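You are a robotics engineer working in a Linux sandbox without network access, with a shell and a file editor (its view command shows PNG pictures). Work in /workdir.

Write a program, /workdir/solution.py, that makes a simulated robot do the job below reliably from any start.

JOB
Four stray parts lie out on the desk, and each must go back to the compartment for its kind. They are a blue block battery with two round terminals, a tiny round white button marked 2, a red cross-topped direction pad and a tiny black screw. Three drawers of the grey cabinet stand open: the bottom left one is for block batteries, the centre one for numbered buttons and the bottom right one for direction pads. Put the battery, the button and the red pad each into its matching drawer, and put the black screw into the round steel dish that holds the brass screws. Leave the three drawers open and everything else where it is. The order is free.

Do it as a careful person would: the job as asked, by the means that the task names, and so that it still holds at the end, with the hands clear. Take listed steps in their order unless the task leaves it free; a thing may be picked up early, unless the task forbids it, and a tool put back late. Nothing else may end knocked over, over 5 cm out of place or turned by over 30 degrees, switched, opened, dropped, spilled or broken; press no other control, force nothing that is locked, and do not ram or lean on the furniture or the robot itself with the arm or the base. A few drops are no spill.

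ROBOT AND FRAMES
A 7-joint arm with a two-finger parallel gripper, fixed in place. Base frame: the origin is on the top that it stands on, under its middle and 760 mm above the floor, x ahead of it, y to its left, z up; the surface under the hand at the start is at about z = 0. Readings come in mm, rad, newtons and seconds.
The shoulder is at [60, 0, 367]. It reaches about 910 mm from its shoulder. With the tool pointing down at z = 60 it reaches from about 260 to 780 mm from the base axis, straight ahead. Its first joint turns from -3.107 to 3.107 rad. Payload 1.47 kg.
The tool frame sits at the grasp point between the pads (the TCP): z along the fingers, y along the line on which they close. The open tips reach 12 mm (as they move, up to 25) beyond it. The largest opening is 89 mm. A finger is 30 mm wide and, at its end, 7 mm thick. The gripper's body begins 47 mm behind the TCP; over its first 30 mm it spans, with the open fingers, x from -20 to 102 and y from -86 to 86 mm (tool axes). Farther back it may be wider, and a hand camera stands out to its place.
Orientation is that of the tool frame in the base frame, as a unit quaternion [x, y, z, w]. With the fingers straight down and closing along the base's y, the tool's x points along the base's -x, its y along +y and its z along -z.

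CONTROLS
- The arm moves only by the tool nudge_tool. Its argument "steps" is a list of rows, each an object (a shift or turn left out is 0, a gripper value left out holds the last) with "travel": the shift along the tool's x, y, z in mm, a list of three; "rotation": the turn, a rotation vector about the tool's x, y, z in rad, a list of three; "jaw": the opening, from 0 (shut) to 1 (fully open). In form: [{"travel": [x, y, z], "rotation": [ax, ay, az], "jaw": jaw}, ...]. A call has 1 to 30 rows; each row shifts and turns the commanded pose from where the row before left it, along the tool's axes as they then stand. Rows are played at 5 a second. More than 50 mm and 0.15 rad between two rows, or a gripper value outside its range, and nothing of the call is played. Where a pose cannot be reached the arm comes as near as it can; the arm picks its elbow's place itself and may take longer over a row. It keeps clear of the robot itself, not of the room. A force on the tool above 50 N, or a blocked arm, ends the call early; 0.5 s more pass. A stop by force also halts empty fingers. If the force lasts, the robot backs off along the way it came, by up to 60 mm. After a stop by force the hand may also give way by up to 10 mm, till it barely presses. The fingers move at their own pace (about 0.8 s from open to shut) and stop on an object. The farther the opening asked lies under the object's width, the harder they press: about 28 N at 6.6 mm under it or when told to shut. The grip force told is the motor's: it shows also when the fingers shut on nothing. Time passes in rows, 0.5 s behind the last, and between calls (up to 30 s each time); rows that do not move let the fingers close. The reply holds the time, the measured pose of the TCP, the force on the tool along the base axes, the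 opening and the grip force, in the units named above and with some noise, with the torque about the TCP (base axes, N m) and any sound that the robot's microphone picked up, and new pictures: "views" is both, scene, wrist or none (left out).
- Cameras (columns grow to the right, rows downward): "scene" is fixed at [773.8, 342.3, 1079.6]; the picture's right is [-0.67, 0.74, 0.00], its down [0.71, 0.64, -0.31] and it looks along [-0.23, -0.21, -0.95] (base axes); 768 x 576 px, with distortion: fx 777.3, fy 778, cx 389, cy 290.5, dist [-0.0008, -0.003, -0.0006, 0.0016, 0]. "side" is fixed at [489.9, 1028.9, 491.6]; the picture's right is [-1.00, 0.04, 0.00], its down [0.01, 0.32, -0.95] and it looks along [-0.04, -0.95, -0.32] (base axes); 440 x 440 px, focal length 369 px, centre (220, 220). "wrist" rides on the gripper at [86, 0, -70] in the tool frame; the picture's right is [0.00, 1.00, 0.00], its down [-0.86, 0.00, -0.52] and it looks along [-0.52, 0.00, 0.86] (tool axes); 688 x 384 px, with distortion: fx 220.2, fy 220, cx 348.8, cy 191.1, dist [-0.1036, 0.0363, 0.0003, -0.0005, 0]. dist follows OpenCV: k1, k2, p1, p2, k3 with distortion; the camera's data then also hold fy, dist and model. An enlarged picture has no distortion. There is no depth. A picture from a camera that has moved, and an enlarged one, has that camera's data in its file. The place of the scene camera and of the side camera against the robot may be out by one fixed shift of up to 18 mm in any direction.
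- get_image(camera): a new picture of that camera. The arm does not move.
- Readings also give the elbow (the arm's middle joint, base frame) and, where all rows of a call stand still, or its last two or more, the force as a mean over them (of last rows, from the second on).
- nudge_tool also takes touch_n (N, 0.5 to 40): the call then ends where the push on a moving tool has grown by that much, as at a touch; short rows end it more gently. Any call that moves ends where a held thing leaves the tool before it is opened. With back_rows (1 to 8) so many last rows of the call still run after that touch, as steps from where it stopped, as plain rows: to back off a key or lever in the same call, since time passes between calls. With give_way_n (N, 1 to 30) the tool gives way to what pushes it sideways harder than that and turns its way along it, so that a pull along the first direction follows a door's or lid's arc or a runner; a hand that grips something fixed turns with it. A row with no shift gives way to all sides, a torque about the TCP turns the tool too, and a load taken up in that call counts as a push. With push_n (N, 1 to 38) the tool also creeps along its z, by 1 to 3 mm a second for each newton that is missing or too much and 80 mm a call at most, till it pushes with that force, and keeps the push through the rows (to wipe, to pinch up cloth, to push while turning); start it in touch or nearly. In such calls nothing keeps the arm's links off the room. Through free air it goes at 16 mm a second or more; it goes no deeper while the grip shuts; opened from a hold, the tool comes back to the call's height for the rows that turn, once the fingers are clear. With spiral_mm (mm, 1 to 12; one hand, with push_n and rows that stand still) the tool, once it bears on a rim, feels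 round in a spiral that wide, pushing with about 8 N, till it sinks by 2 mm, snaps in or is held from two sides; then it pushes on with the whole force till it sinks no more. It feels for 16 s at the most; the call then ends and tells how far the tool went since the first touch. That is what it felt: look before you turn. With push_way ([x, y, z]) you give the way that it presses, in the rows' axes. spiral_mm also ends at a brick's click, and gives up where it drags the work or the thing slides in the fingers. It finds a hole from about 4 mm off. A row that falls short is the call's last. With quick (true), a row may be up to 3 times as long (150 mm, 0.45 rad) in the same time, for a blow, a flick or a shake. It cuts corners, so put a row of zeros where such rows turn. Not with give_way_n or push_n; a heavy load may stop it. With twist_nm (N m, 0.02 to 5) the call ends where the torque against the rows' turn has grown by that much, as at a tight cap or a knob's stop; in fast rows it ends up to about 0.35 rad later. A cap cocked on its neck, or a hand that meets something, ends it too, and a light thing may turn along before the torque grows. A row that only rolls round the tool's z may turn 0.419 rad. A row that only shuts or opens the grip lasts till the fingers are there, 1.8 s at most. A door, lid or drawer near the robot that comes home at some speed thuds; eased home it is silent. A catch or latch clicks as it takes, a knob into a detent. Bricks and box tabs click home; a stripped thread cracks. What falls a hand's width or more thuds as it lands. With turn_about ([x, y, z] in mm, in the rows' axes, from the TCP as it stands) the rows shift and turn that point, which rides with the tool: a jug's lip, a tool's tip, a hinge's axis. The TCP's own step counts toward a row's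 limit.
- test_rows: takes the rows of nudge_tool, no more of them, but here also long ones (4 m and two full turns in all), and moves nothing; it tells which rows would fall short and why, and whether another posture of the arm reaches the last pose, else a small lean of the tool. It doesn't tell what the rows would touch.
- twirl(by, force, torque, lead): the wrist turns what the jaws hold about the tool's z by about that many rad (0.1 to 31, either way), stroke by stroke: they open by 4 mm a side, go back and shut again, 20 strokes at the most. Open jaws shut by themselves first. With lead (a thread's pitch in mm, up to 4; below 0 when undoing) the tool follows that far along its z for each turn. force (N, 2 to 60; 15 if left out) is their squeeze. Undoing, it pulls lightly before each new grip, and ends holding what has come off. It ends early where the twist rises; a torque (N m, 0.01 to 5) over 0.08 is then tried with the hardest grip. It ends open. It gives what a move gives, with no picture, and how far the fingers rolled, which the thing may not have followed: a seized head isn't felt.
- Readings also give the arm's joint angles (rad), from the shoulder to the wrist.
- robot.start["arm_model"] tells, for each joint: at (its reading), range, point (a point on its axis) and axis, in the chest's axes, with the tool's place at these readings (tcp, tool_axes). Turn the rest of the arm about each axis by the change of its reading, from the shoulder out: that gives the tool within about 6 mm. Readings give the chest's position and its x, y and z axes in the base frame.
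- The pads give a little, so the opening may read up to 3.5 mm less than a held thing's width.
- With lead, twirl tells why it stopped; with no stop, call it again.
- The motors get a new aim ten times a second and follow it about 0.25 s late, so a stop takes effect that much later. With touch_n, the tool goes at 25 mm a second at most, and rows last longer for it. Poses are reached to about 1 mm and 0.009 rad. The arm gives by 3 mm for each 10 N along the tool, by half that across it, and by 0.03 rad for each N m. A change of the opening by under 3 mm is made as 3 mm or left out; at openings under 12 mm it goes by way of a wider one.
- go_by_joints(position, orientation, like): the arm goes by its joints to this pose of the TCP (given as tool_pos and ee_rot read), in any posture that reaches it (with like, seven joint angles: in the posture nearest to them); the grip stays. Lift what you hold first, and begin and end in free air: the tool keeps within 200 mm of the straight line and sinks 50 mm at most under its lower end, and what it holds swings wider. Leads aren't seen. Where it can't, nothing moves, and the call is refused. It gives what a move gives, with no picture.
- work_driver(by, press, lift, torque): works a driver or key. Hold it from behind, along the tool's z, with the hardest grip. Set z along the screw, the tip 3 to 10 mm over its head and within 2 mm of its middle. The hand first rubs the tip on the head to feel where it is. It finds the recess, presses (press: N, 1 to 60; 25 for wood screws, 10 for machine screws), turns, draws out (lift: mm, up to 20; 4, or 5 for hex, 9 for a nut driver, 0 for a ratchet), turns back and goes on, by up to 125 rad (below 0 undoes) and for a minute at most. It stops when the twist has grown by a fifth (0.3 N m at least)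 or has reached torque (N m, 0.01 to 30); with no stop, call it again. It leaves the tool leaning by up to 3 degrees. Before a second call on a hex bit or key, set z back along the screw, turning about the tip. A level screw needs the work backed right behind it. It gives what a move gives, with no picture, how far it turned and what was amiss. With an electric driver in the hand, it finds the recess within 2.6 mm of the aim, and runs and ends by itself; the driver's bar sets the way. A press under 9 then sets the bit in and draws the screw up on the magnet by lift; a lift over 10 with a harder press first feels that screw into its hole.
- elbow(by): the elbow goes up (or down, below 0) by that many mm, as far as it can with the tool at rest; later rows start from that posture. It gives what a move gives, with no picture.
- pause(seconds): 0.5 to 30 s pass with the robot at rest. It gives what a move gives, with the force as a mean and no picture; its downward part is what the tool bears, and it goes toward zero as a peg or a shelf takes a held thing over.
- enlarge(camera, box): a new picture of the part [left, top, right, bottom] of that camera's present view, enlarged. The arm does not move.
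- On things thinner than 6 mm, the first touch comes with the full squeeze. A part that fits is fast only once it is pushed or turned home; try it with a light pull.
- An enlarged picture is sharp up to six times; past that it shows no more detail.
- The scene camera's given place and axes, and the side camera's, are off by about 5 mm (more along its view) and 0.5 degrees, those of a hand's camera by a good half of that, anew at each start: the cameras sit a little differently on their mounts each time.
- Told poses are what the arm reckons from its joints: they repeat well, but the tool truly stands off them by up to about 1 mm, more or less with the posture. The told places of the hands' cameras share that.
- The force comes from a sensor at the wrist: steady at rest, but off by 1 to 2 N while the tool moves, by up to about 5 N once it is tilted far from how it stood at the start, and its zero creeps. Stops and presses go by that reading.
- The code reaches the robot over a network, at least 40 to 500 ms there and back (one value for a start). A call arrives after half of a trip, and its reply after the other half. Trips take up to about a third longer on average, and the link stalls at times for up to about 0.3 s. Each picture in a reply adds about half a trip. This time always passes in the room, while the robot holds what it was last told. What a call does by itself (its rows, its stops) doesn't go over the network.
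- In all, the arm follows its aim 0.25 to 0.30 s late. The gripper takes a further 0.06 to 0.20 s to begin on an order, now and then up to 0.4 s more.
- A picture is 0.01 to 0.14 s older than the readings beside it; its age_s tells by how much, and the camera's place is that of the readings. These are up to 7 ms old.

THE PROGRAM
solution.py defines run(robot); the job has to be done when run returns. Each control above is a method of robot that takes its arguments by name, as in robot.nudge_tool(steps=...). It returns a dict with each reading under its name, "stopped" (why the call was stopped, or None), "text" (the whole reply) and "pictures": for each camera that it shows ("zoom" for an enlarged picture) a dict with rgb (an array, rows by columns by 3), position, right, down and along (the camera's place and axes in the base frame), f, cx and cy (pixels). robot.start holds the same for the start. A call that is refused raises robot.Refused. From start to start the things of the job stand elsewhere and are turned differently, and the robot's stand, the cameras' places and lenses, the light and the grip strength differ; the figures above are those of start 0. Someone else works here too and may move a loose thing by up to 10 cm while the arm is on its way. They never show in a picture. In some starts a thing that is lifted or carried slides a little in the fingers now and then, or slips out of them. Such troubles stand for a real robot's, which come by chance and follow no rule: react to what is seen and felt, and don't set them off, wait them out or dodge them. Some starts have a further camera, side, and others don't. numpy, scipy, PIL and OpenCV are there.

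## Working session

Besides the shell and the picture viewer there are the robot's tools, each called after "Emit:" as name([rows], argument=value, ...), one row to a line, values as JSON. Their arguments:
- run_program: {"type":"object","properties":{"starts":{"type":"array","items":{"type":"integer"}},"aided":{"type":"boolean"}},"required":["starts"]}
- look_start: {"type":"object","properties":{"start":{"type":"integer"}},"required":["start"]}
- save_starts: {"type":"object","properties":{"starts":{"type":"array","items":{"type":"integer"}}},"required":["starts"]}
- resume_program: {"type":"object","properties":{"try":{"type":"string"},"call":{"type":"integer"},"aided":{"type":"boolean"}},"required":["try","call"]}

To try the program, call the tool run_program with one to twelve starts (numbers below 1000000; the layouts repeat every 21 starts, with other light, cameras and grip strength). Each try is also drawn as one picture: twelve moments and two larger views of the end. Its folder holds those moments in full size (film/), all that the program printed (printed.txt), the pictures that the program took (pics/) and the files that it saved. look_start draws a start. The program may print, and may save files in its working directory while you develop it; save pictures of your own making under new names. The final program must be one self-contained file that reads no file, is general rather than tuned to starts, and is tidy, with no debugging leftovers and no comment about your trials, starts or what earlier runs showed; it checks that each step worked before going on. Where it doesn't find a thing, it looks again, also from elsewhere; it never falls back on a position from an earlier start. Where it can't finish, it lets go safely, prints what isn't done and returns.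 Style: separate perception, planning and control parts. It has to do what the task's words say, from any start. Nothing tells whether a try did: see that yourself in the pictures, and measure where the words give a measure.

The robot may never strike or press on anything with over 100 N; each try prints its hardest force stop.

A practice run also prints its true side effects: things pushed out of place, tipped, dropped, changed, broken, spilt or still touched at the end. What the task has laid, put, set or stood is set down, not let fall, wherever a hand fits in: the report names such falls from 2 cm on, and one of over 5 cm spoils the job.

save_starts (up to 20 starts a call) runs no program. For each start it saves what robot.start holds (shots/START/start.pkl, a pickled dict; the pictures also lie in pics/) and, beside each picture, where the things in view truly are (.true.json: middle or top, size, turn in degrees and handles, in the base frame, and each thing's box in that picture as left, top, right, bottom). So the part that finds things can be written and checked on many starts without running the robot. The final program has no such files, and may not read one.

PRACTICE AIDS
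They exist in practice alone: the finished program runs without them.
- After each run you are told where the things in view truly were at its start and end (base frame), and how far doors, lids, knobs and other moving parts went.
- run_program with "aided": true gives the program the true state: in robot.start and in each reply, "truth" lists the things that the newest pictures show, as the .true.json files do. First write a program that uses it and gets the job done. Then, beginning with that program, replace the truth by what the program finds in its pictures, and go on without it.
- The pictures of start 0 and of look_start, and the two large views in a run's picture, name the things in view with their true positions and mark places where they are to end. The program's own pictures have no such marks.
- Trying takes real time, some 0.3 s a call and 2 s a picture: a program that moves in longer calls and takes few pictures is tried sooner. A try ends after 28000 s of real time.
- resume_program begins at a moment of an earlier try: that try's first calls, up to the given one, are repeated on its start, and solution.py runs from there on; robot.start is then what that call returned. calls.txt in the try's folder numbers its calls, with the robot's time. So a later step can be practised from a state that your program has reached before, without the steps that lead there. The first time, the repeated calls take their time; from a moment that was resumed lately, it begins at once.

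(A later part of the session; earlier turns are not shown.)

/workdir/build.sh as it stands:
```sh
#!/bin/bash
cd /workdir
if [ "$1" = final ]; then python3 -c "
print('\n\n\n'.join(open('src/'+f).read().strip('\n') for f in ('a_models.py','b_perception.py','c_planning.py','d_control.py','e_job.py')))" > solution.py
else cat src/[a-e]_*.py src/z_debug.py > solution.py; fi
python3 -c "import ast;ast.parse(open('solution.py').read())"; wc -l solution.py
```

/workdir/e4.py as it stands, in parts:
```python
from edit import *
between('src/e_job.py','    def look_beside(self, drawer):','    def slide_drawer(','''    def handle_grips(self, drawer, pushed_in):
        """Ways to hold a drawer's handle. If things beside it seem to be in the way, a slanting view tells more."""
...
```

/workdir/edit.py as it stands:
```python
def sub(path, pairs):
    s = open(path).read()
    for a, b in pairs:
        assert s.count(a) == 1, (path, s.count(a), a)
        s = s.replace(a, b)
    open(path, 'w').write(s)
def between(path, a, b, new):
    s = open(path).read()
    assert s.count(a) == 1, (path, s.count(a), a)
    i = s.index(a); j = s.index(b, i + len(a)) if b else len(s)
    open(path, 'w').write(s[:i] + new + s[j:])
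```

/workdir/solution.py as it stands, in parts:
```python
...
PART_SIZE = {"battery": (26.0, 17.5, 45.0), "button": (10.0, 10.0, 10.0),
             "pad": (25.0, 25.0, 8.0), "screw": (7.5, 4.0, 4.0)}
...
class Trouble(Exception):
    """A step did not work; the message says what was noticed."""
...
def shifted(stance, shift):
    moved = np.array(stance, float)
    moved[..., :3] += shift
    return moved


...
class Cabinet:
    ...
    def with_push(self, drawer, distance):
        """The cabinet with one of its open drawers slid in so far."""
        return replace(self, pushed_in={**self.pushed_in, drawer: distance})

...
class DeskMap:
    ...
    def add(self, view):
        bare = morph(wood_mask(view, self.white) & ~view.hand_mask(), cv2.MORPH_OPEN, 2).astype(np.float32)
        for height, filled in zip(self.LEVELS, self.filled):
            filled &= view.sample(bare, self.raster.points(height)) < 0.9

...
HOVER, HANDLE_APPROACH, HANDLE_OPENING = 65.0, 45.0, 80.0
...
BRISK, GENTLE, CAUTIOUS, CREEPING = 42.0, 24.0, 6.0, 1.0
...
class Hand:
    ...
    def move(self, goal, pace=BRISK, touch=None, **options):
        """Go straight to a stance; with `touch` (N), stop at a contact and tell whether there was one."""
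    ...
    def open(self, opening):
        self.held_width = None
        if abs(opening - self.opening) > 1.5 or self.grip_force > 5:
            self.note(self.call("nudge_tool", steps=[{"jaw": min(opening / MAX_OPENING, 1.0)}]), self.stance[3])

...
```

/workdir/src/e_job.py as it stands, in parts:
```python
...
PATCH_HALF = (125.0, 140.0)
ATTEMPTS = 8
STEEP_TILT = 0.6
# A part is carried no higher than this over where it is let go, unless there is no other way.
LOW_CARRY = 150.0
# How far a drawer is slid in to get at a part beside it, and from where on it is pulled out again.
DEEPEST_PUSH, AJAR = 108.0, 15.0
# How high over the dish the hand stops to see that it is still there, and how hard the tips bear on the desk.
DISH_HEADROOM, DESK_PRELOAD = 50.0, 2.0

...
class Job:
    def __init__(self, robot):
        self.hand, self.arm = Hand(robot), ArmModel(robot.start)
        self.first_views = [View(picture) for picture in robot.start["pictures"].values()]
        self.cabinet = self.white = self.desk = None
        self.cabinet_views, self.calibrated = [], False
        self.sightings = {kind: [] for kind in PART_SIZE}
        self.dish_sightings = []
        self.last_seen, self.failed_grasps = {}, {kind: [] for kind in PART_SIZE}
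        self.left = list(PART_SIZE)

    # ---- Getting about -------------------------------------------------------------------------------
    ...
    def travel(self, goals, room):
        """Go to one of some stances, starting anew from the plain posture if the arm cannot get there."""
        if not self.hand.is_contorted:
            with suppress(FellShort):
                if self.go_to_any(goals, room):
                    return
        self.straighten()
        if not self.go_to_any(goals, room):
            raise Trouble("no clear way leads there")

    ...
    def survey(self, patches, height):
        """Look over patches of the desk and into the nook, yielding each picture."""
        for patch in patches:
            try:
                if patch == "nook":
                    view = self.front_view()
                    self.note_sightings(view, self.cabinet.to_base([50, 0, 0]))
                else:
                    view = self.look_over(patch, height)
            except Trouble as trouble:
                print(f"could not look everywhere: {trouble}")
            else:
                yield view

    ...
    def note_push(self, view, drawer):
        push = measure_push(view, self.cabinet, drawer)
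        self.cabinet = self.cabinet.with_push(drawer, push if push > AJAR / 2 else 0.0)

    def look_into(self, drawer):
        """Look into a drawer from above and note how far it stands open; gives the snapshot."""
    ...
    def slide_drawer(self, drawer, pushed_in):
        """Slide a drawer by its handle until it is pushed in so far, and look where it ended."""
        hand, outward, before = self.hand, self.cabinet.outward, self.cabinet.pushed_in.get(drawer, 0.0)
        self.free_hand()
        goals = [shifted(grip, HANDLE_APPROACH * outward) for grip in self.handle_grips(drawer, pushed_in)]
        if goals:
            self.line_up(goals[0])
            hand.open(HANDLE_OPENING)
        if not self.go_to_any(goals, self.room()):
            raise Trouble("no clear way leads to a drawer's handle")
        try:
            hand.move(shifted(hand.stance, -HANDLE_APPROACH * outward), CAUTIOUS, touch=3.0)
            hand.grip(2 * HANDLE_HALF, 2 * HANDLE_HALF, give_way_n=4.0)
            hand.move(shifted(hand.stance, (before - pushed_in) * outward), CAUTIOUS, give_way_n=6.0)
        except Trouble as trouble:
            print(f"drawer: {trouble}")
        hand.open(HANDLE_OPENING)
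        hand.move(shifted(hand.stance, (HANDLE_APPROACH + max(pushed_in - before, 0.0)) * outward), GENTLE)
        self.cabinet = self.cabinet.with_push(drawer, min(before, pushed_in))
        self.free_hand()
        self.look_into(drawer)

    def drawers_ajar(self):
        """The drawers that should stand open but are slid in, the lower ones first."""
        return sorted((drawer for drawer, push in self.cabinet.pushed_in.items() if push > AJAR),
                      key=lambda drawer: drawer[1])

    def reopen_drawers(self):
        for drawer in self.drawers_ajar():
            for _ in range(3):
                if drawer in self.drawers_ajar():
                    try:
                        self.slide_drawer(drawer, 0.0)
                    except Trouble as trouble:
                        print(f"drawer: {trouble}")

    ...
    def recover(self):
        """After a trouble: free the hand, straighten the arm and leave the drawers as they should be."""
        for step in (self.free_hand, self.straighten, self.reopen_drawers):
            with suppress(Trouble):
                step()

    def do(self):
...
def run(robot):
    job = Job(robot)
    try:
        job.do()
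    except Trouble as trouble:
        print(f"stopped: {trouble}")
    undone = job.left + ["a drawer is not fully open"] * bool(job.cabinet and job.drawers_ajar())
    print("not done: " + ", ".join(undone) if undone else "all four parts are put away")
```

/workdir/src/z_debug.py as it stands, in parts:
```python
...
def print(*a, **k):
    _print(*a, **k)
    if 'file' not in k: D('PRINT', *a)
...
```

View /workdir/v/m.png

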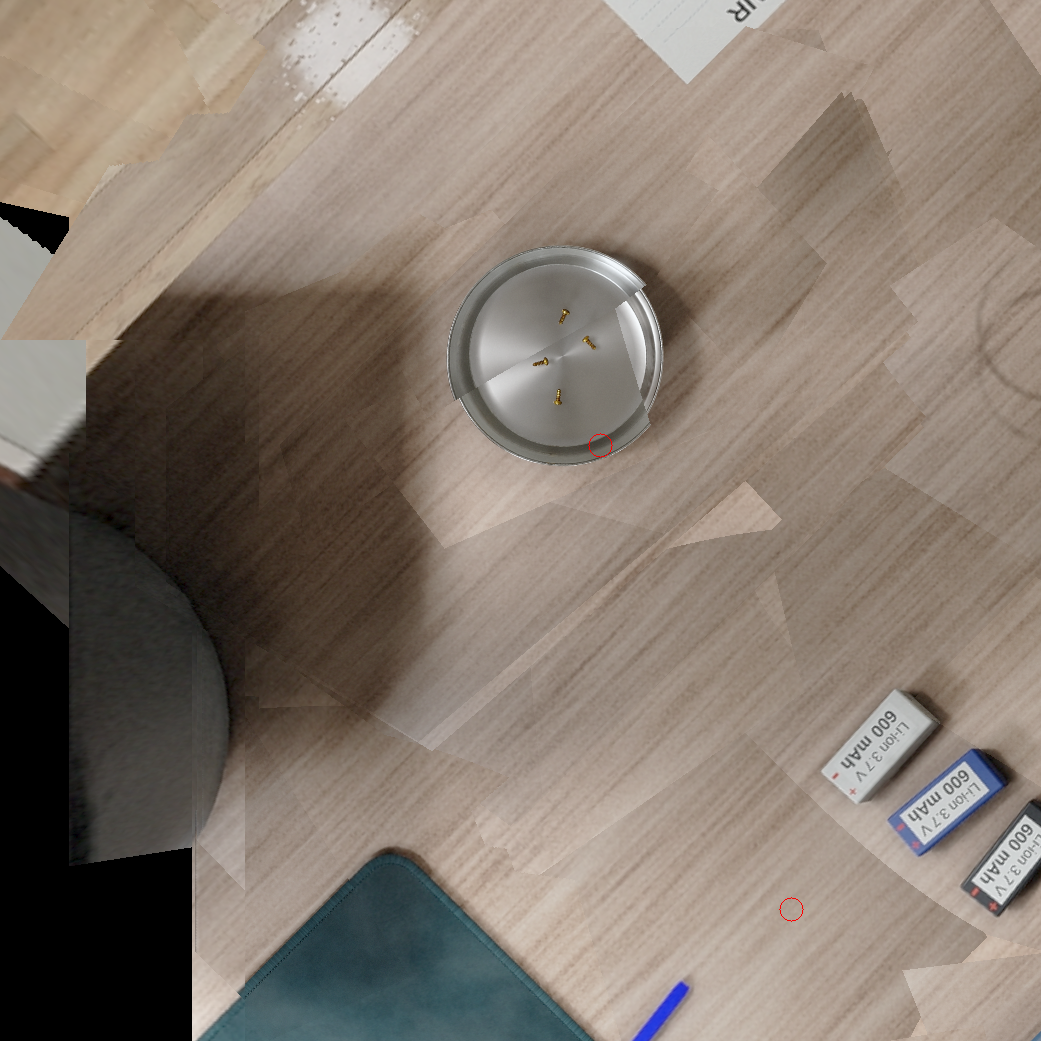

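```bash
cd /workdir && python3 - <<'EOF'
from edit import *
sub('src/e_job.py',[
('DISH_HEADROOM, DESK_PRELOAD = 50.0, 2.0','DISH_HEADROOM, DESK_PRELOAD = 20.0, 2.0'),
('''        self.left = list(PART_SIZE)
''','''        self.left, self.unchecked_drawers = list(PART_SIZE), set()
'''),
('''        self.cabinet = self.cabinet.with_push(drawer, push if push > AJAR / 2 else 0.0)
''','''        self.cabinet = self.cabinet.with_push(drawer, push if push > AJAR / 2 else 0.0)
        self.unchecked_drawers.discard(drawer)
'''),
('''            raise Trouble("no clear way leads to a drawer's handle")
        try:
''','''            raise Trouble("no clear way leads to a drawer's handle")
        self.unchecked_drawers.add(drawer)
        self.cabinet = self.cabinet.with_push(drawer, min(before, pushed_in))
        try:
'''),
('''        hand.move(shifted(hand.stance, (HANDLE_APPROACH + max(pushed_in - before, 0.0)) * outward), GENTLE)
        self.cabinet = self.cabinet.with_push(drawer, min(before, pushed_in))
''','''        with suppress(FellShort):
            hand.move(shifted(hand.stance, (HANDLE_APPROACH + max(pushed_in - before, 0.0)) * outward), GENTLE)
'''),
('''    def reopen_drawers(self):
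        for drawer in self.drawers_ajar():
''','''    def reopen_drawers(self):
        """Pull out the drawers that are slid in, after a look at any that has not been seen since it was handled."""
        for drawer in list(self.unchecked_drawers):
            with suppress(Trouble):
                self.look_into(drawer)
        for drawer in self.drawers_ajar():
'''),
('''    undone = job.left + ["a drawer is not fully open"] * bool(job.cabinet and job.drawers_ajar())
''','''    ajar = job.unchecked_drawers or (job.cabinet and job.drawers_ajar())
    undone = job.left + ["a drawer may not be fully open"] * bool(ajar)
''')])
EOF
./build.sh; awk 'length>120' src/[a-e]*.py; python3 -c "import ast;ast.parse(open('solution.py').read())"
```

```text
2203 solution.py
```

Emit:
run_program(starts=[60,57,76,77,75,74])

```text
start 60: the program ran to its end; ended at 856 s after 369 calls; force stops 0; side effects: none; picture: runs/034_start60/film.png
truly, at the start (base frame, mm): block battery middle [689.0, 17.0, 24.0], turned -74.0 degrees; face button middle [498.0, 161.0, 5.0], turned 136.0 degrees; middle middle spares cabinet drawer inside top [712.0, 45.0, 89.0], turned -135.0 degrees; red direction pad middle [460.0, 61.0, 4.0], turned 39.0 degrees; bottom right spares cabinet drawer inside top [630.0, -37.0, 12.0], turned -135.0 degrees; screw dish middle [279.0, 184.0, 12.0], turned -56.0 degrees; white cell pack middle [441.0, -13.0, 5.0], turned -132.0 degrees; blue cell pack middle [473.0, -40.0, 5.0], turned -140.0 degrees
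truly, at the end (base frame, mm): block battery middle [814.0, 120.0, 36.0], turned -137.0 degrees; red direction pad middle [620.0, -28.0, 16.0], turned -155.0 degrees; small screw middle [285.0, 178.0, 16.0], turned -97.0 degrees; screw dish middle [279.0, 184.0, 12.0], turned -56.0 degrees; brass screw middle [291.0, 189.0, 16.0], turned -2.0 degrees; brass screw middle [268.0, 180.0, 16.0], turned -122.0 degrees; brass screw middle [280.0, 202.0, 16.0], turned -72.0 degrees; repair card middle [361.0, 389.0, 0.0], turned -135.0 degrees; white cell pack middle [441.0, -13.0, 5.0], turned -132.0 degrees; blue cell pack middle [473.0, -40.0, 5.0], turned -140.0 degrees; black cell pack middle [506.0, -67.0, 5.0], turned -129.0 degrees; open ink pad middle [530.0, 417.0, 6.0], turned -135.0 degrees; rubber stamp middle [474.0, 502.0, 39.0], turned -135.0 degrees; blue pry tool middle [291.0, -191.0, 4.0], turned -128.0 degrees; bottom right spares cabinet drawer middle [628.0, -36.0, 30.0], slid to 120.3 (shut 0.0, open 125.0); silver-faced rumble motor middle [198.0, -242.0, 12.0], turned -139.0 degrees
truly, parts that move: top right spares cabinet drawer slides from 0 (shut) to 125 (open) mm: 0 at the start, 0 to 0 on the way, 0 at the end; middle middle spares cabinet drawer slides from 0 (shut) to 125 (open) mm: 120 at the start, 12 to 120.3 on the way, 119.6 at the end; bottom right spares cabinet drawer slides from 0 (shut) to 125 (open) mm: 120 at the start, 12.5 to 120.5 on the way, 120.3 at the end; middle right spares cabinet drawer slides from 0 (shut) to 125 (open) mm: 0 at the start, 0 to 0 on the way, 0 at the end; charge key slides from 0 (shut) to 2 (open) mm: -0 at the start, -0 to -0 on the way, -0 at the end; isopropyl alcohol spray trigger turns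 from 0 (shut) to 20 (open) degrees: -0 at the start, -0 to -0 on the way, -0 at the end; top middle spares cabinet drawer slides from 0 (shut) to 125 (open) mm: 0 at the start, 0 to 0 on the way, 0 at the end; bottom left spares cabinet drawer slides from 0 (shut) to 125 (open) mm: 120 at the start, 120 to 120 on the way, 120 at the end
battery: it cannot be carried straight from where it lies
battery: put away
button: the part slipped out of the fingers
button: put away
pad: the fingers closed to 0.0 mm instead of 25 mm
pad: the part slipped out of the fingers
pad: put away
screw: put away
all four parts are put away
cpu 149

start 57: the program ran to its end; ended at 346 s after 151 calls; force stops 0; side effects: none; picture: runs/034_start57/film.png
truly, at the start (base frame, mm): block battery middle [430.0, 211.0, 24.0], turned 102.0 degrees; face button middle [398.0, 237.0, 5.0], turned -79.0 degrees; red direction pad middle [513.0, 107.0, 4.0], turned -69.0 degrees; bottom right spares cabinet drawer inside top [665.0, -2.0, 12.0], turned -135.0 degrees; screw dish middle [299.0, 55.0, 12.0], turned -53.0 degrees; isopropyl alcohol spray trigger middle [517.0, -295.0, 180.0], turned to -0.0 degrees (shut 0.0, open 20.0); blue spare shell middle [648.0, -167.0, 620.0], turned -135.0 degrees; soda crystals tub middle [501.0, -317.0, 664.0], turned -135.0 degrees; top right spares cabinet drawer middle [749.0, -85.0, 184.0], slid to 0.0 (shut 0.0, open 125.0); cell charger plug middle [678.0, -296.0, 140.0], turned -135.0 degrees; charge key middle [516.0, -185.0, 27.0], slid to -0.0 (shut 0.0, open 2.0); isopropyl alcohol spray middle [539.0, -317.0, 112.0], turned -45.0 degrees; store key middle [535.0, -204.0, 27.0], slid to -0.0 (shut 0.0, open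 2.0); cell charger middle [562.0, -180.0, 29.0], turned -135.0 degrees; black spare shell middle [783.0, -33.0, 620.0], turned -135.0 degrees; middle right spares cabinet drawer middle [749.0, -85.0, 107.0], slid to 0.0 (shut 0.0, open 125.0)
truly, at the end (base frame, mm): block battery middle [790.0, 163.0, 36.0], turned 129.0 degrees; face button middle [720.0, 107.0, 94.0], turned -5.0 degrees; red direction pad middle [662.0, -10.0, 16.0], turned 76.0 degrees; small screw middle [294.0, 53.0, 17.0], turned -15.0 degrees; screw dish middle [299.0, 55.0, 12.0], turned -53.0 degrees; brass screw middle [289.0, 50.0, 16.0], turned -125.0 degrees; brass screw middle [311.0, 61.0, 16.0], turned 1.0 degrees; brass screw middle [300.0, 72.0, 16.0], turned -69.0 degrees; brass screw middle [298.0, 35.0, 16.0], turned 131.0 degrees; white cell pack middle [476.0, 22.0, 5.0], turned -132.0 degrees; blue pry tool middle [326.0, -156.0, 4.0], turned -128.0 degrees; blue cell pack middle [508.0, -5.0, 5.0], turned -140.0 degrees; black cell pack middle [541.0, -32.0, 5.0], turned -129.0 degrees; silver-faced rumble motor middle [233.0, -207.0, 12.0], turned -139.0 degrees; pouch battery middle [207.0, -214.0, 13.0], turned -107.0 degrees; work mat middle [212.0, -216.0, 2.0], turned -135.0 degrees
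truly, parts that move: isopropyl alcohol spray trigger turns from 0 (shut) to 20 (open) degrees: -0 at the start, -0 to -0 on the way, -0 at the end; top right spares cabinet drawer slides from 0 (shut) to 125 (open) mm: 0 at the start, 0 to 0 on the way, 0 at the end; charge key slides from 0 (shut) to 2 (open) mm: -0 at the start, -0 to -0 on the way, -0 at the end; store key slides from 0 (shut) to 2 (open) mm: -0 at the start, -0 to -0 on the way, -0 at the end; middle right spares cabinet drawer slides from 0 (shut) to 125 (open) mm: 0 at the start, 0 to 0 on the way, 0 at the end; left trigger turns from 0 (shut) to 18 (open) degrees: -0 at the start, -0 to -0 on the way, -0 at the end; bottom right spares cabinet drawer slides from 0 (shut) to 125 (open) mm: 120 at the start, 120 to 120 on the way, 120 at the end; middle middle spares cabinet drawer slides from 0 (shut) to 125 (open) mm: 120 at the start, 120 to 120 on the way, 120 at the end
battery: put away
button: put away
pad: put away
screw: put away
all four parts are put away
cpu 65

start 76: the program ran to its end; ended at 521 s after 221 calls; force stops 0; side effects: none; picture: runs/034_start76/film.png
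truly, at the start (base frame, mm): block battery middle [665.0, 72.0, 24.0], turned 1.0 degrees; face button middle [501.0, 163.0, 5.0], turned 170.0 degrees; red direction pad middle [430.0, 44.0, 4.0], turned -172.0 degrees; bottom right spares cabinet drawer inside top [630.0, -37.0, 12.0], turned -135.0 degrees; screw dish middle [301.0, 62.0, 12.0], turned -3.0 degrees; blue spare shell middle [613.0, -203.0, 620.0], turned -135.0 degrees; white cell pack middle [441.0, -13.0, 5.0], turned -132.0 degrees; isopropyl alcohol spray trigger middle [482.0, -330.0, 180.0], turned to -0.0 degrees (shut 0.0, open 20.0); blue cell pack middle [473.0, -40.0, 5.0], turned -140.0 degrees; top right spares cabinet drawer middle [713.0, -121.0, 184.0], slid to 0.0 (shut 0.0, open 125.0); black cell pack middle [506.0, -67.0, 5.0], turned -129.0 degrees; charge key middle [481.0, -221.0, 27.0], slid to -0.0 (shut 0.0, open 2.0); black spare shell middle [747.0, -69.0, 620.0], turned -135.0 degrees; middle middle spares cabinet drawer middle [711.0, 46.0, 107.0], slid to 120.0 (shut 0.0, open 125.0); bottom right spares cabinet drawer middle [629.0, -36.0, 30.0], slid to 120.0 (shut 0.0, open 125.0); soda crystals tub middle [465.0, -352.0, 664.0], turned -135.0 degrees
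truly, at the end (base frame, mm): block battery middle [752.0, 135.0, 36.0], turned 45.0 degrees; bottom left spares cabinet drawer inside top [794.0, 127.0, 12.0], turned -135.0 degrees; middle middle spares cabinet drawer inside top [712.0, 45.0, 89.0], turned -135.0 degrees; red direction pad middle [609.0, -28.0, 16.0], turned 159.0 degrees; small screw middle [307.0, 59.0, 16.0], turned -38.0 degrees; screw dish middle [301.0, 62.0, 12.0], turned -3.0 degrees; brass screw middle [304.0, 75.0, 16.0], turned 51.0 degrees; brass screw middle [298.0, 52.0, 16.0], turned -69.0 degrees; brass screw middle [288.0, 74.0, 16.0], turned -19.0 degrees; brass screw middle [315.0, 49.0, 16.0], turned -179.0 degrees; white cell pack middle [441.0, -13.0, 5.0], turned -132.0 degrees; blue cell pack middle [473.0, -40.0, 5.0], turned -140.0 degrees; black cell pack middle [506.0, -67.0, 5.0], turned -129.0 degrees; blue pry tool middle [291.0, -191.0, 4.0], turned -128.0 degrees; silver-faced rumble motor middle [198.0, -242.0, 12.0], turned -139.0 degrees; charge key middle [481.0, -221.0, 27.0], slid to -0.0 (shut 0.0, open 2.0)
truly, parts that move: isopropyl alcohol spray trigger turns from 0 (shut) to 20 (open) degrees: -0 at the start, -0 to -0 on the way, -0 at the end; top right spares cabinet drawer slides from 0 (shut) to 125 (open) mm: 0 at the start, 0 to 0 on the way, 0 at the end; charge key slides from 0 (shut) to 2 (open) mm: -0 at the start, -0 to -0 on the way, -0 at the end; middle middle spares cabinet drawer slides from 0 (shut) to 125 (open) mm: 120 at the start, 120 to 120 on the way, 120 at the end; bottom right spares cabinet drawer slides from 0 (shut) to 125 (open) mm: 120 at the start, 120 to 120 on the way, 120 at the end; middle right spares cabinet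 drawer slides from 0 (shut) to 125 (open) mm: 0 at the start, 0 to 0 on the way, 0 at the end; top middle spares cabinet drawer slides from 0 (shut) to 125 (open) mm: 0 at the start, 0 to 0 on the way, 0 at the end; bottom left spares cabinet drawer slides from 0 (shut) to 125 (open) mm: 120 at the start, 120 to 120 on the way, 120 at the end
battery: it cannot be carried straight from where it lies
battery: put away
button: the part slipped out of the fingers
button: put away
pad: put away
screw: put away
all four parts are put away
cpu 95

start 77: the program ran to its end; ended at 447 s after 214 calls; force stops 0; side effects: none; picture: runs/034_start77/film.png
truly, at the start (base frame, mm): block battery middle [667.0, 113.0, 24.0], turned 13.0 degrees; bottom left spares cabinet drawer inside top [829.0, 162.0, 12.0], turned -135.0 degrees; face button middle [381.0, 165.0, 5.0], turned 26.0 degrees; middle middle spares cabinet drawer inside top [747.0, 80.0, 89.0], turned -135.0 degrees; red direction pad middle [494.0, 127.0, 4.0], turned -18.0 degrees; bottom right spares cabinet drawer inside top [665.0, -2.0, 12.0], turned -135.0 degrees; screw dish middle [177.0, 139.0, 12.0], turned -108.0 degrees; repair card middle [396.0, 424.0, 0.0], turned -135.0 degrees
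truly, at the end (base frame, mm): block battery middle [832.0, 183.0, 20.0], turned 36.0 degrees; bottom left spares cabinet drawer inside top [829.0, 162.0, 12.0], turned -135.0 degrees; face button middle [725.0, 103.0, 94.0], turned 103.0 degrees; middle middle spares cabinet drawer inside top [747.0, 80.0, 89.0], turned -135.0 degrees; red direction pad middle [642.0, 17.0, 16.0], turned 47.0 degrees; bottom right spares cabinet drawer inside top [665.0, -2.0, 12.0], turned -135.0 degrees; small screw middle [177.0, 145.0, 16.0], turned 123.0 degrees; screw dish middle [177.0, 139.0, 12.0], turned -108.0 degrees; brass screw middle [192.0, 149.0, 16.0], turned -124.0 degrees; brass screw middle [189.0, 133.0, 16.0], turned -54.0 degrees; brass screw middle [168.0, 145.0, 16.0], turned -174.0 degrees; brass screw middle [161.0, 129.0, 16.0], turned 76.0 degrees; repair card middle [396.0, 424.0, 0.0], turned -135.0 degrees; white cell pack middle [476.0, 22.0, 5.0], turned -132.0 degrees; blue cell pack middle [508.0, -5.0, 5.0], turned -140.0 degrees; blue pry tool middle [326.0, -156.0, 4.0], turned -128.0 degrees
truly, parts that move: top right spares cabinet drawer slides from 0 (shut) to 125 (open) mm: 0 at the start, 0 to 0 on the way, 0 at the end; bottom right spares cabinet drawer slides from 0 (shut) to 125 (open) mm: 120 at the start, 120 to 120 on the way, 120 at the end; isopropyl alcohol spray trigger turns from 0 (shut) to 20 (open) degrees: -0 at the start, -0 to -0 on the way, -0 at the end; middle middle spares cabinet drawer slides from 0 (shut) to 125 (open) mm: 120 at the start, 120 to 120 on the way, 120 at the end; bottom left spares cabinet drawer slides from 0 (shut) to 125 (open) mm: 120 at the start, 119.5 to 120 on the way, 119.5 at the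 end; top left spares cabinet drawer slides from 0 (shut) to 125 (open) mm: 0 at the start, 0 to 0 on the way, 0 at the end; top middle spares cabinet drawer slides from 0 (shut) to 125 (open) mm: 0 at the start, 0 to 0 on the way, 0 at the end; left trigger turns from 0 (shut) to 18 (open) degrees: -0 at the start, -0 to -0 on the way, -0 at the end
battery: put away
button: the part slipped out of the fingers
button: the part slipped out of the fingers
button: put away
pad: put away
screw: put away
all four parts are put away
cpu 92

start 75: the program ran to its end; ended at 528 s after 194 calls; force stops 0; side effects: none; picture: runs/034_start75/film.png
truly, at the start (base frame, mm): block battery middle [141.0, 451.0, 24.0], turned -65.0 degrees; bottom left spares cabinet drawer inside top [472.0, 401.0, 12.0], turned -90.0 degrees; middle middle spares cabinet drawer inside top [472.0, 285.0, 89.0], turned -90.0 degrees; red direction pad middle [293.0, 167.0, 4.0], turned -141.0 degrees; bottom right spares cabinet drawer inside top [472.0, 169.0, 12.0], turned -90.0 degrees; screw dish middle [61.0, -249.0, 12.0], turned -89.0 degrees; blue spare shell middle [577.0, 40.0, 620.0], turned -90.0 degrees; black spare shell middle [577.0, 230.0, 620.0], turned -90.0 degrees; top right spares cabinet drawer middle [590.0, 169.0, 184.0], slid to 0.0 (shut 0.0, open 125.0); soda crystals tub middle [578.0, -170.0, 664.0], turned -90.0 degrees; isopropyl alcohol spray trigger middle [574.0, -143.0, 180.0], turned to -0.0 degrees (shut 0.0, open 20.0); top middle spares cabinet drawer middle [590.0, 285.0, 184.0], slid to 0.0 (shut 0.0, open 125.0); middle middle spares cabinet drawer middle [470.0, 285.0, 107.0], slid to 120.0 (shut 0.0, open 125.0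); face button middle [472.0, 263.0, 94.0], turned -90.0 degrees; middle right spares cabinet drawer middle [590.0, 169.0, 107.0], slid to 0.0 (shut 0.0, open 125.0); face button middle [432.0, 307.0, 94.0], turned -90.0 degrees
truly, at the end (base frame, mm): block battery middle [479.0, 382.0, 36.0], turned 140.0 degrees; bottom left spares cabinet drawer inside top [472.0, 401.0, 12.0], turned -90.0 degrees; face button middle [446.0, 283.0, 94.0], turned 173.0 degrees; middle middle spares cabinet drawer inside top [472.0, 285.0, 89.0], turned -90.0 degrees; red direction pad middle [456.0, 182.0, 16.0], turned 75.0 degrees; bottom right spares cabinet drawer inside top [472.0, 169.0, 12.0], turned -90.0 degrees; small screw middle [65.0, -253.0, 16.0], turned 132.0 degrees; screw dish middle [61.0, -249.0, 12.0], turned -89.0 degrees; brass screw middle [49.0, -264.0, 16.0], turned 95.0 degrees; brass screw middle [72.0, -235.0, 16.0], turned -105.0 degrees; grey-faced rumble motor middle [288.0, -332.0, 12.0], turned -86.0 degrees; black precision screwdriver middle [247.0, -387.0, 9.0], turned 161.0 degrees; pouch battery middle [297.0, -305.0, 13.0], turned -62.0 degrees; silver-faced rumble motor middle [311.0, -281.0, 12.0], turned -94.0 degrees
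truly, parts that move: top right spares cabinet drawer slides from 0 (shut) to 125 (open) mm: 0 at the start, 0 to 0 on the way, 0 at the end; isopropyl alcohol spray trigger turns from 0 (shut) to 20 (open) degrees: -0 at the start, -0 to -0 on the way, -0 at the end; top middle spares cabinet drawer slides from 0 (shut) to 125 (open) mm: 0 at the start, 0 to 0 on the way, 0 at the end; middle middle spares cabinet drawer slides from 0 (shut) to 125 (open) mm: 120 at the start, 120 to 120 on the way, 120 at the end; middle right spares cabinet drawer slides from 0 (shut) to 125 (open) mm: 0 at the start, 0 to 0 on the way, 0 at the end; charge key slides from 0 (shut) to 2 (open) mm: -0 at the start, -0 to -0 on the way, -0 at the end; store key slides from 0 (shut) to 2 (open) mm: -0 at the start, -0 to -0 on the way, -0 at the end; bottom right spares cabinet drawer slides from 0 (shut) to 125 (open) mm: 120 at the start, 120 to 120 on the way, 120 at the end
battery: put away
button: put away
pad: put away
screw: put away
all four parts are put away
cpu 84

start 74: the program ran to its end; ended at 411 s after 162 calls; force stops 0; side effects: none; picture: runs/034_start74/film.png
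truly, at the start (base frame, mm): block battery middle [203.0, -422.0, 24.0], turned -170.0 degrees; bottom left spares cabinet drawer inside top [233.0, -829.0, 12.0], turned 135.0 degrees; face button middle [217.0, -460.0, 5.0], turned 29.0 degrees; middle middle spares cabinet drawer inside top [151.0, -747.0, 89.0], turned 135.0 degrees; red direction pad middle [139.0, -419.0, 4.0], turned 76.0 degrees; bottom right spares cabinet drawer inside top [69.0, -665.0, 12.0], turned 135.0 degrees; screw dish middle [185.0, -104.0, 12.0], turned -46.0 degrees; white cell pack middle [93.0, -476.0, 5.0], turned 138.0 degrees; blue spare shell middle [-97.0, -648.0, 620.0], turned 135.0 degrees
truly, at the end (base frame, mm): block battery middle [235.0, -809.0, 25.0], turned -153.0 degrees; bottom left spares cabinet drawer inside top [233.0, -829.0, 12.0], turned 135.0 degrees; face button middle [176.0, -720.0, 94.0], turned 147.0 degrees; middle middle spares cabinet drawer inside top [151.0, -747.0, 89.0], turned 135.0 degrees; red direction pad middle [71.0, -653.0, 16.0], turned -96.0 degrees; bottom right spares cabinet drawer inside top [69.0, -665.0, 12.0], turned 135.0 degrees; small screw middle [190.0, -108.0, 16.0], turned 113.0 degrees; screw dish middle [185.0, -104.0, 12.0], turned -46.0 degrees; brass screw middle [186.0, -123.0, 16.0], turned 138.0 degrees; brass screw middle [196.0, -96.0, 16.0], turned 8.0 degrees; brass screw middle [175.0, -109.0, 16.0], turned -112.0 degrees; blue pry tool middle [-85.0, -326.0, 4.0], turned 142.0 degrees; pouch battery middle [-143.0, -207.0, 13.0], turned 163.0 degrees; silver-faced rumble motor middle [-136.0, -233.0, 12.0], turned 131.0 degrees; grey-faced rumble motor middle [-156.0, -181.0, 12.0], turned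 139.0 degrees; work mat middle [-145.0, -212.0, 2.0], turned 135.0 degrees
truly, parts that move: charge key slides from 0 (shut) to 2 (open) mm: -0 at the start, -0 to -0 on the way, -0 at the end; isopropyl alcohol spray trigger turns from 0 (shut) to 20 (open) degrees: -0 at the start, -0 to -0 on the way, -0 at the end; bottom right spares cabinet drawer slides from 0 (shut) to 125 (open) mm: 120 at the start, 120 to 120 on the way, 120 at the end; middle middle spares cabinet drawer slides from 0 (shut) to 125 (open) mm: 120 at the start, 120 to 120 on the way, 120 at the end; bottom left spares cabinet drawer slides from 0 (shut) to 125 (open) mm: 120 at the start, 120 to 120.3 on the way, 120.3 at the end; top left spares cabinet drawer slides from 0 (shut) to 125 (open) mm: 0 at the start, 0 to 0 on the way, 0 at the end; left trigger turns from 0 (shut) to 18 (open) degrees: -0 at the start, -0 to -0 on the way, -0 at the end; top middle spares cabinet drawer slides from 0 (shut) to 125 (open) mm: 0 at the start, 0 to 0 on the way, 0 at the end
battery: put away
button: put away
pad: put away
screw: put away
all four parts are put away
cpu 66
```

```bash
cd /workdir && cat > t65.py <<'EOF'
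import glob,re,os,collections
T=collections.Counter();N=collections.Counter();C=collections.Counter()
for d in sorted(glob.glob('runs/02[0-9]_*')+glob.glob('runs/03[04-9]*')):
    if not os.path.exists(d+'/log.txt'): continue
    calls=[l.split() for l in open(d+'/calls.txt')];tm={int(c[0]):float(c[1]) for c in calls if c and c[0].isdigit()}
    lines=open(d+'/log.txt').read().split('\n');kind=None;t0=None;w0=None;prev=None;out=[];tot=0
    for l in lines:
        m=re.match(r'\s+look_again Part\((\w+)',l)
        if m: kind=m.group(1);t0=None;armed=True;continue
        m=re.match(r'\s+#(\d+) nudge (\d+) +([\d.]*) *\[(.*?)\] w ([\d.]+)',l)
        if not m or not kind: continue
        n,rows,w=int(m.group(1)),int(m.group(2)),float(m.group(5))
        if n not in tm: continue
        if t0 is None and rows==1 and prev is not None and w<prev-8 and w>1.8: t0=tm[n];w0=w;C[kind]+=1
        elif t0 is not None and (w<1 or w>w0+3):
            T[kind]+=tm[n]-t0;tot+=tm[n]-t0
            if w<1: N[kind]+=1;out.append('%s@%.0fs %s'%(kind,tm[n]-t0,' '.join(m.group(4).split())))
            kind=None;t0=None
        prev=w
    if out: print(d[5:],'%.0f'%tot,out)
for k in T: print(k,C[k],N[k],'%.0f'%T[k],'per 100s %.2f'%(100*N[k]/T[k]))
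EOF
python3 t65.py; grep -h -A1 "LOOK.*confirm_dish" runs/034*/log.txt | grep -v "^--" | paste - - | cut -c1-150; for s in 60 76 57 77 75 74; do grep newcomer runs/034_start$s/log.txt | awk '{printf "%s ", $2} END{print ""}'; done
```

```text
020_start18 112 ['button@6s 183.2 37.5 124.8']
020_start21 82 ['battery@12s 235.4 -69.5 117.8']
021_start5 124 ['button@12s 115.2 2. 195.6', 'pad@17s 143.8 126.8 105.6']
022_start58 101 ['battery@12s 160.7 -112.1 135.1']
022_start7 129 ['battery@2s 183.9 -130.5 93.', 'pad@4s 182.3 115.5 66.3']
022_start9 93 ['screw@7s 226.8 301.2 76.3']
023_start15 91 ['battery@6s 209.4 -22.2 116.9']
023_start34 105 ['battery@6s 208.4 4.1 101.8', 'screw@1s 124.1 311.4 49.1', 'screw@10s 252.4 304.7 82.2']
025_start42 110 ['button@7s 193.4 113.8 94.9']
028_start49 107 ['battery@2s 184.4 -130.8 93.2', 'button@13s 156.5 28.4 165.1']
028_start51 100 ['battery@17s 0.7 -131.7 82.7', 'button@4s 270. 57.2 93.8', 'button@6s 207.9 4. 130.7', 'button@6s 206.2 -45.5 127.8']
029_start0 148 ['button@11s 137.2 23.9 178.4', 'button@18s 114.6 12.9 190.9', 'pad@14s 168.6 138.3 92.6', 'pad@10s 134.4 117.2 118.6']
030_start100 101 ['button@7s 186.5 91. 128.2']
030_start56 89 ['button@7s 183.5 41. 131.8']
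030_start57 87 ['battery@21s 119.1 -124.1 146.7']
030_start60 66 ['screw@6s 360. 226.9 89.9']
034_start60 107 ['button@3s 213.2 29.9 58.5', 'pad@9s 162.7 157.1 79.1']
034_start76 99 ['button@5s 198.8 45.4 109.2']
034_start77 78 ['button@3s 299.6 147.5 59.6', 'button@6s 240.5 93.2 95.6']
battery 63 8 1156 per 100s 0.69
button 75 15 1226 per 100s 1.22
pad 63 5 1428 per 100s 0.35
screw 58 4 966 per 100s 0.41
LOOK 25 confirm_dish f 333 eye [258. 267. 135.] [15. -0.  0.]	   measure_dish [0.67, [298.6  53.2  24. ]] 0.1s
LOOK 53 confirm_dish f 276 eye [488. 186. 135.] [124.   0.  -0.]	   measure_dish [0.66, [281.2 184.3  24. ]] 0.1s
LOOK 25 confirm_dish f 328 eye [511. 318. 122.] [-29.  -0. -11.]	   measure_dish [0.77, [ 187.5 -106.3   24. ]] 0.1s
LOOK 25 confirm_dish f 462 eye [403. 634. 133.] [-91.   0.  -0.]	   measure_dish [0.69, [  62.8 -254.1   24. ]] 0.1s
LOOK 34 confirm_dish f 331 eye [376. 233. 134.] [104.  -0.   0.]	   measure_dish [0.68, [299.6  65.9  24. ]] 0.1s
LOOK 35 confirm_dish f 364 eye [392. 267. 120.] [ 19.  -1. -10.]	   measure_dish [0.60, [180.2 135.9  24. ]] 0.1s
409.50 0.00 107.44 0.00 601.88 25.75 
552.94 -3.94 122.62 457.88 24.00 
464.06 72.00 471.94 16.00 
1153.12 0.00 -7.31 109.12 486.00 63.00 
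441.00 182.25 540.00 18.25 
1004.62 104.62 493.31 13.00 
```

```bash
cd /workdir && python3 - <<'EOF'
from edit import *
sub('src/e_job.py',[
('''ATTEMPTS = 8
''','''ATTEMPTS = 8
# What ends an attempt: a trouble that was noticed, or a picture that shows too little to be measured at all.
SETBACKS = (Trouble, ValueError, IndexError, cv2.error)
'''),
('''            with suppress(Trouble):
                step()
''','''            with suppress(*SETBACKS):
                step()
'''),
('''                except Trouble as trouble:
                    print(f"{kind}: {trouble}")
                    self.recover()
''','''                except SETBACKS as trouble:
                    print(f"{kind}: {trouble}")
                    self.recover()
'''),
('''        job.do()
    except Trouble as trouble:
''','''        job.do()
    except SETBACKS as trouble:
''')])
EOF
./build.sh; awk 'length>120' src/[a-e]*.py
```

```text
2205 solution.py
```

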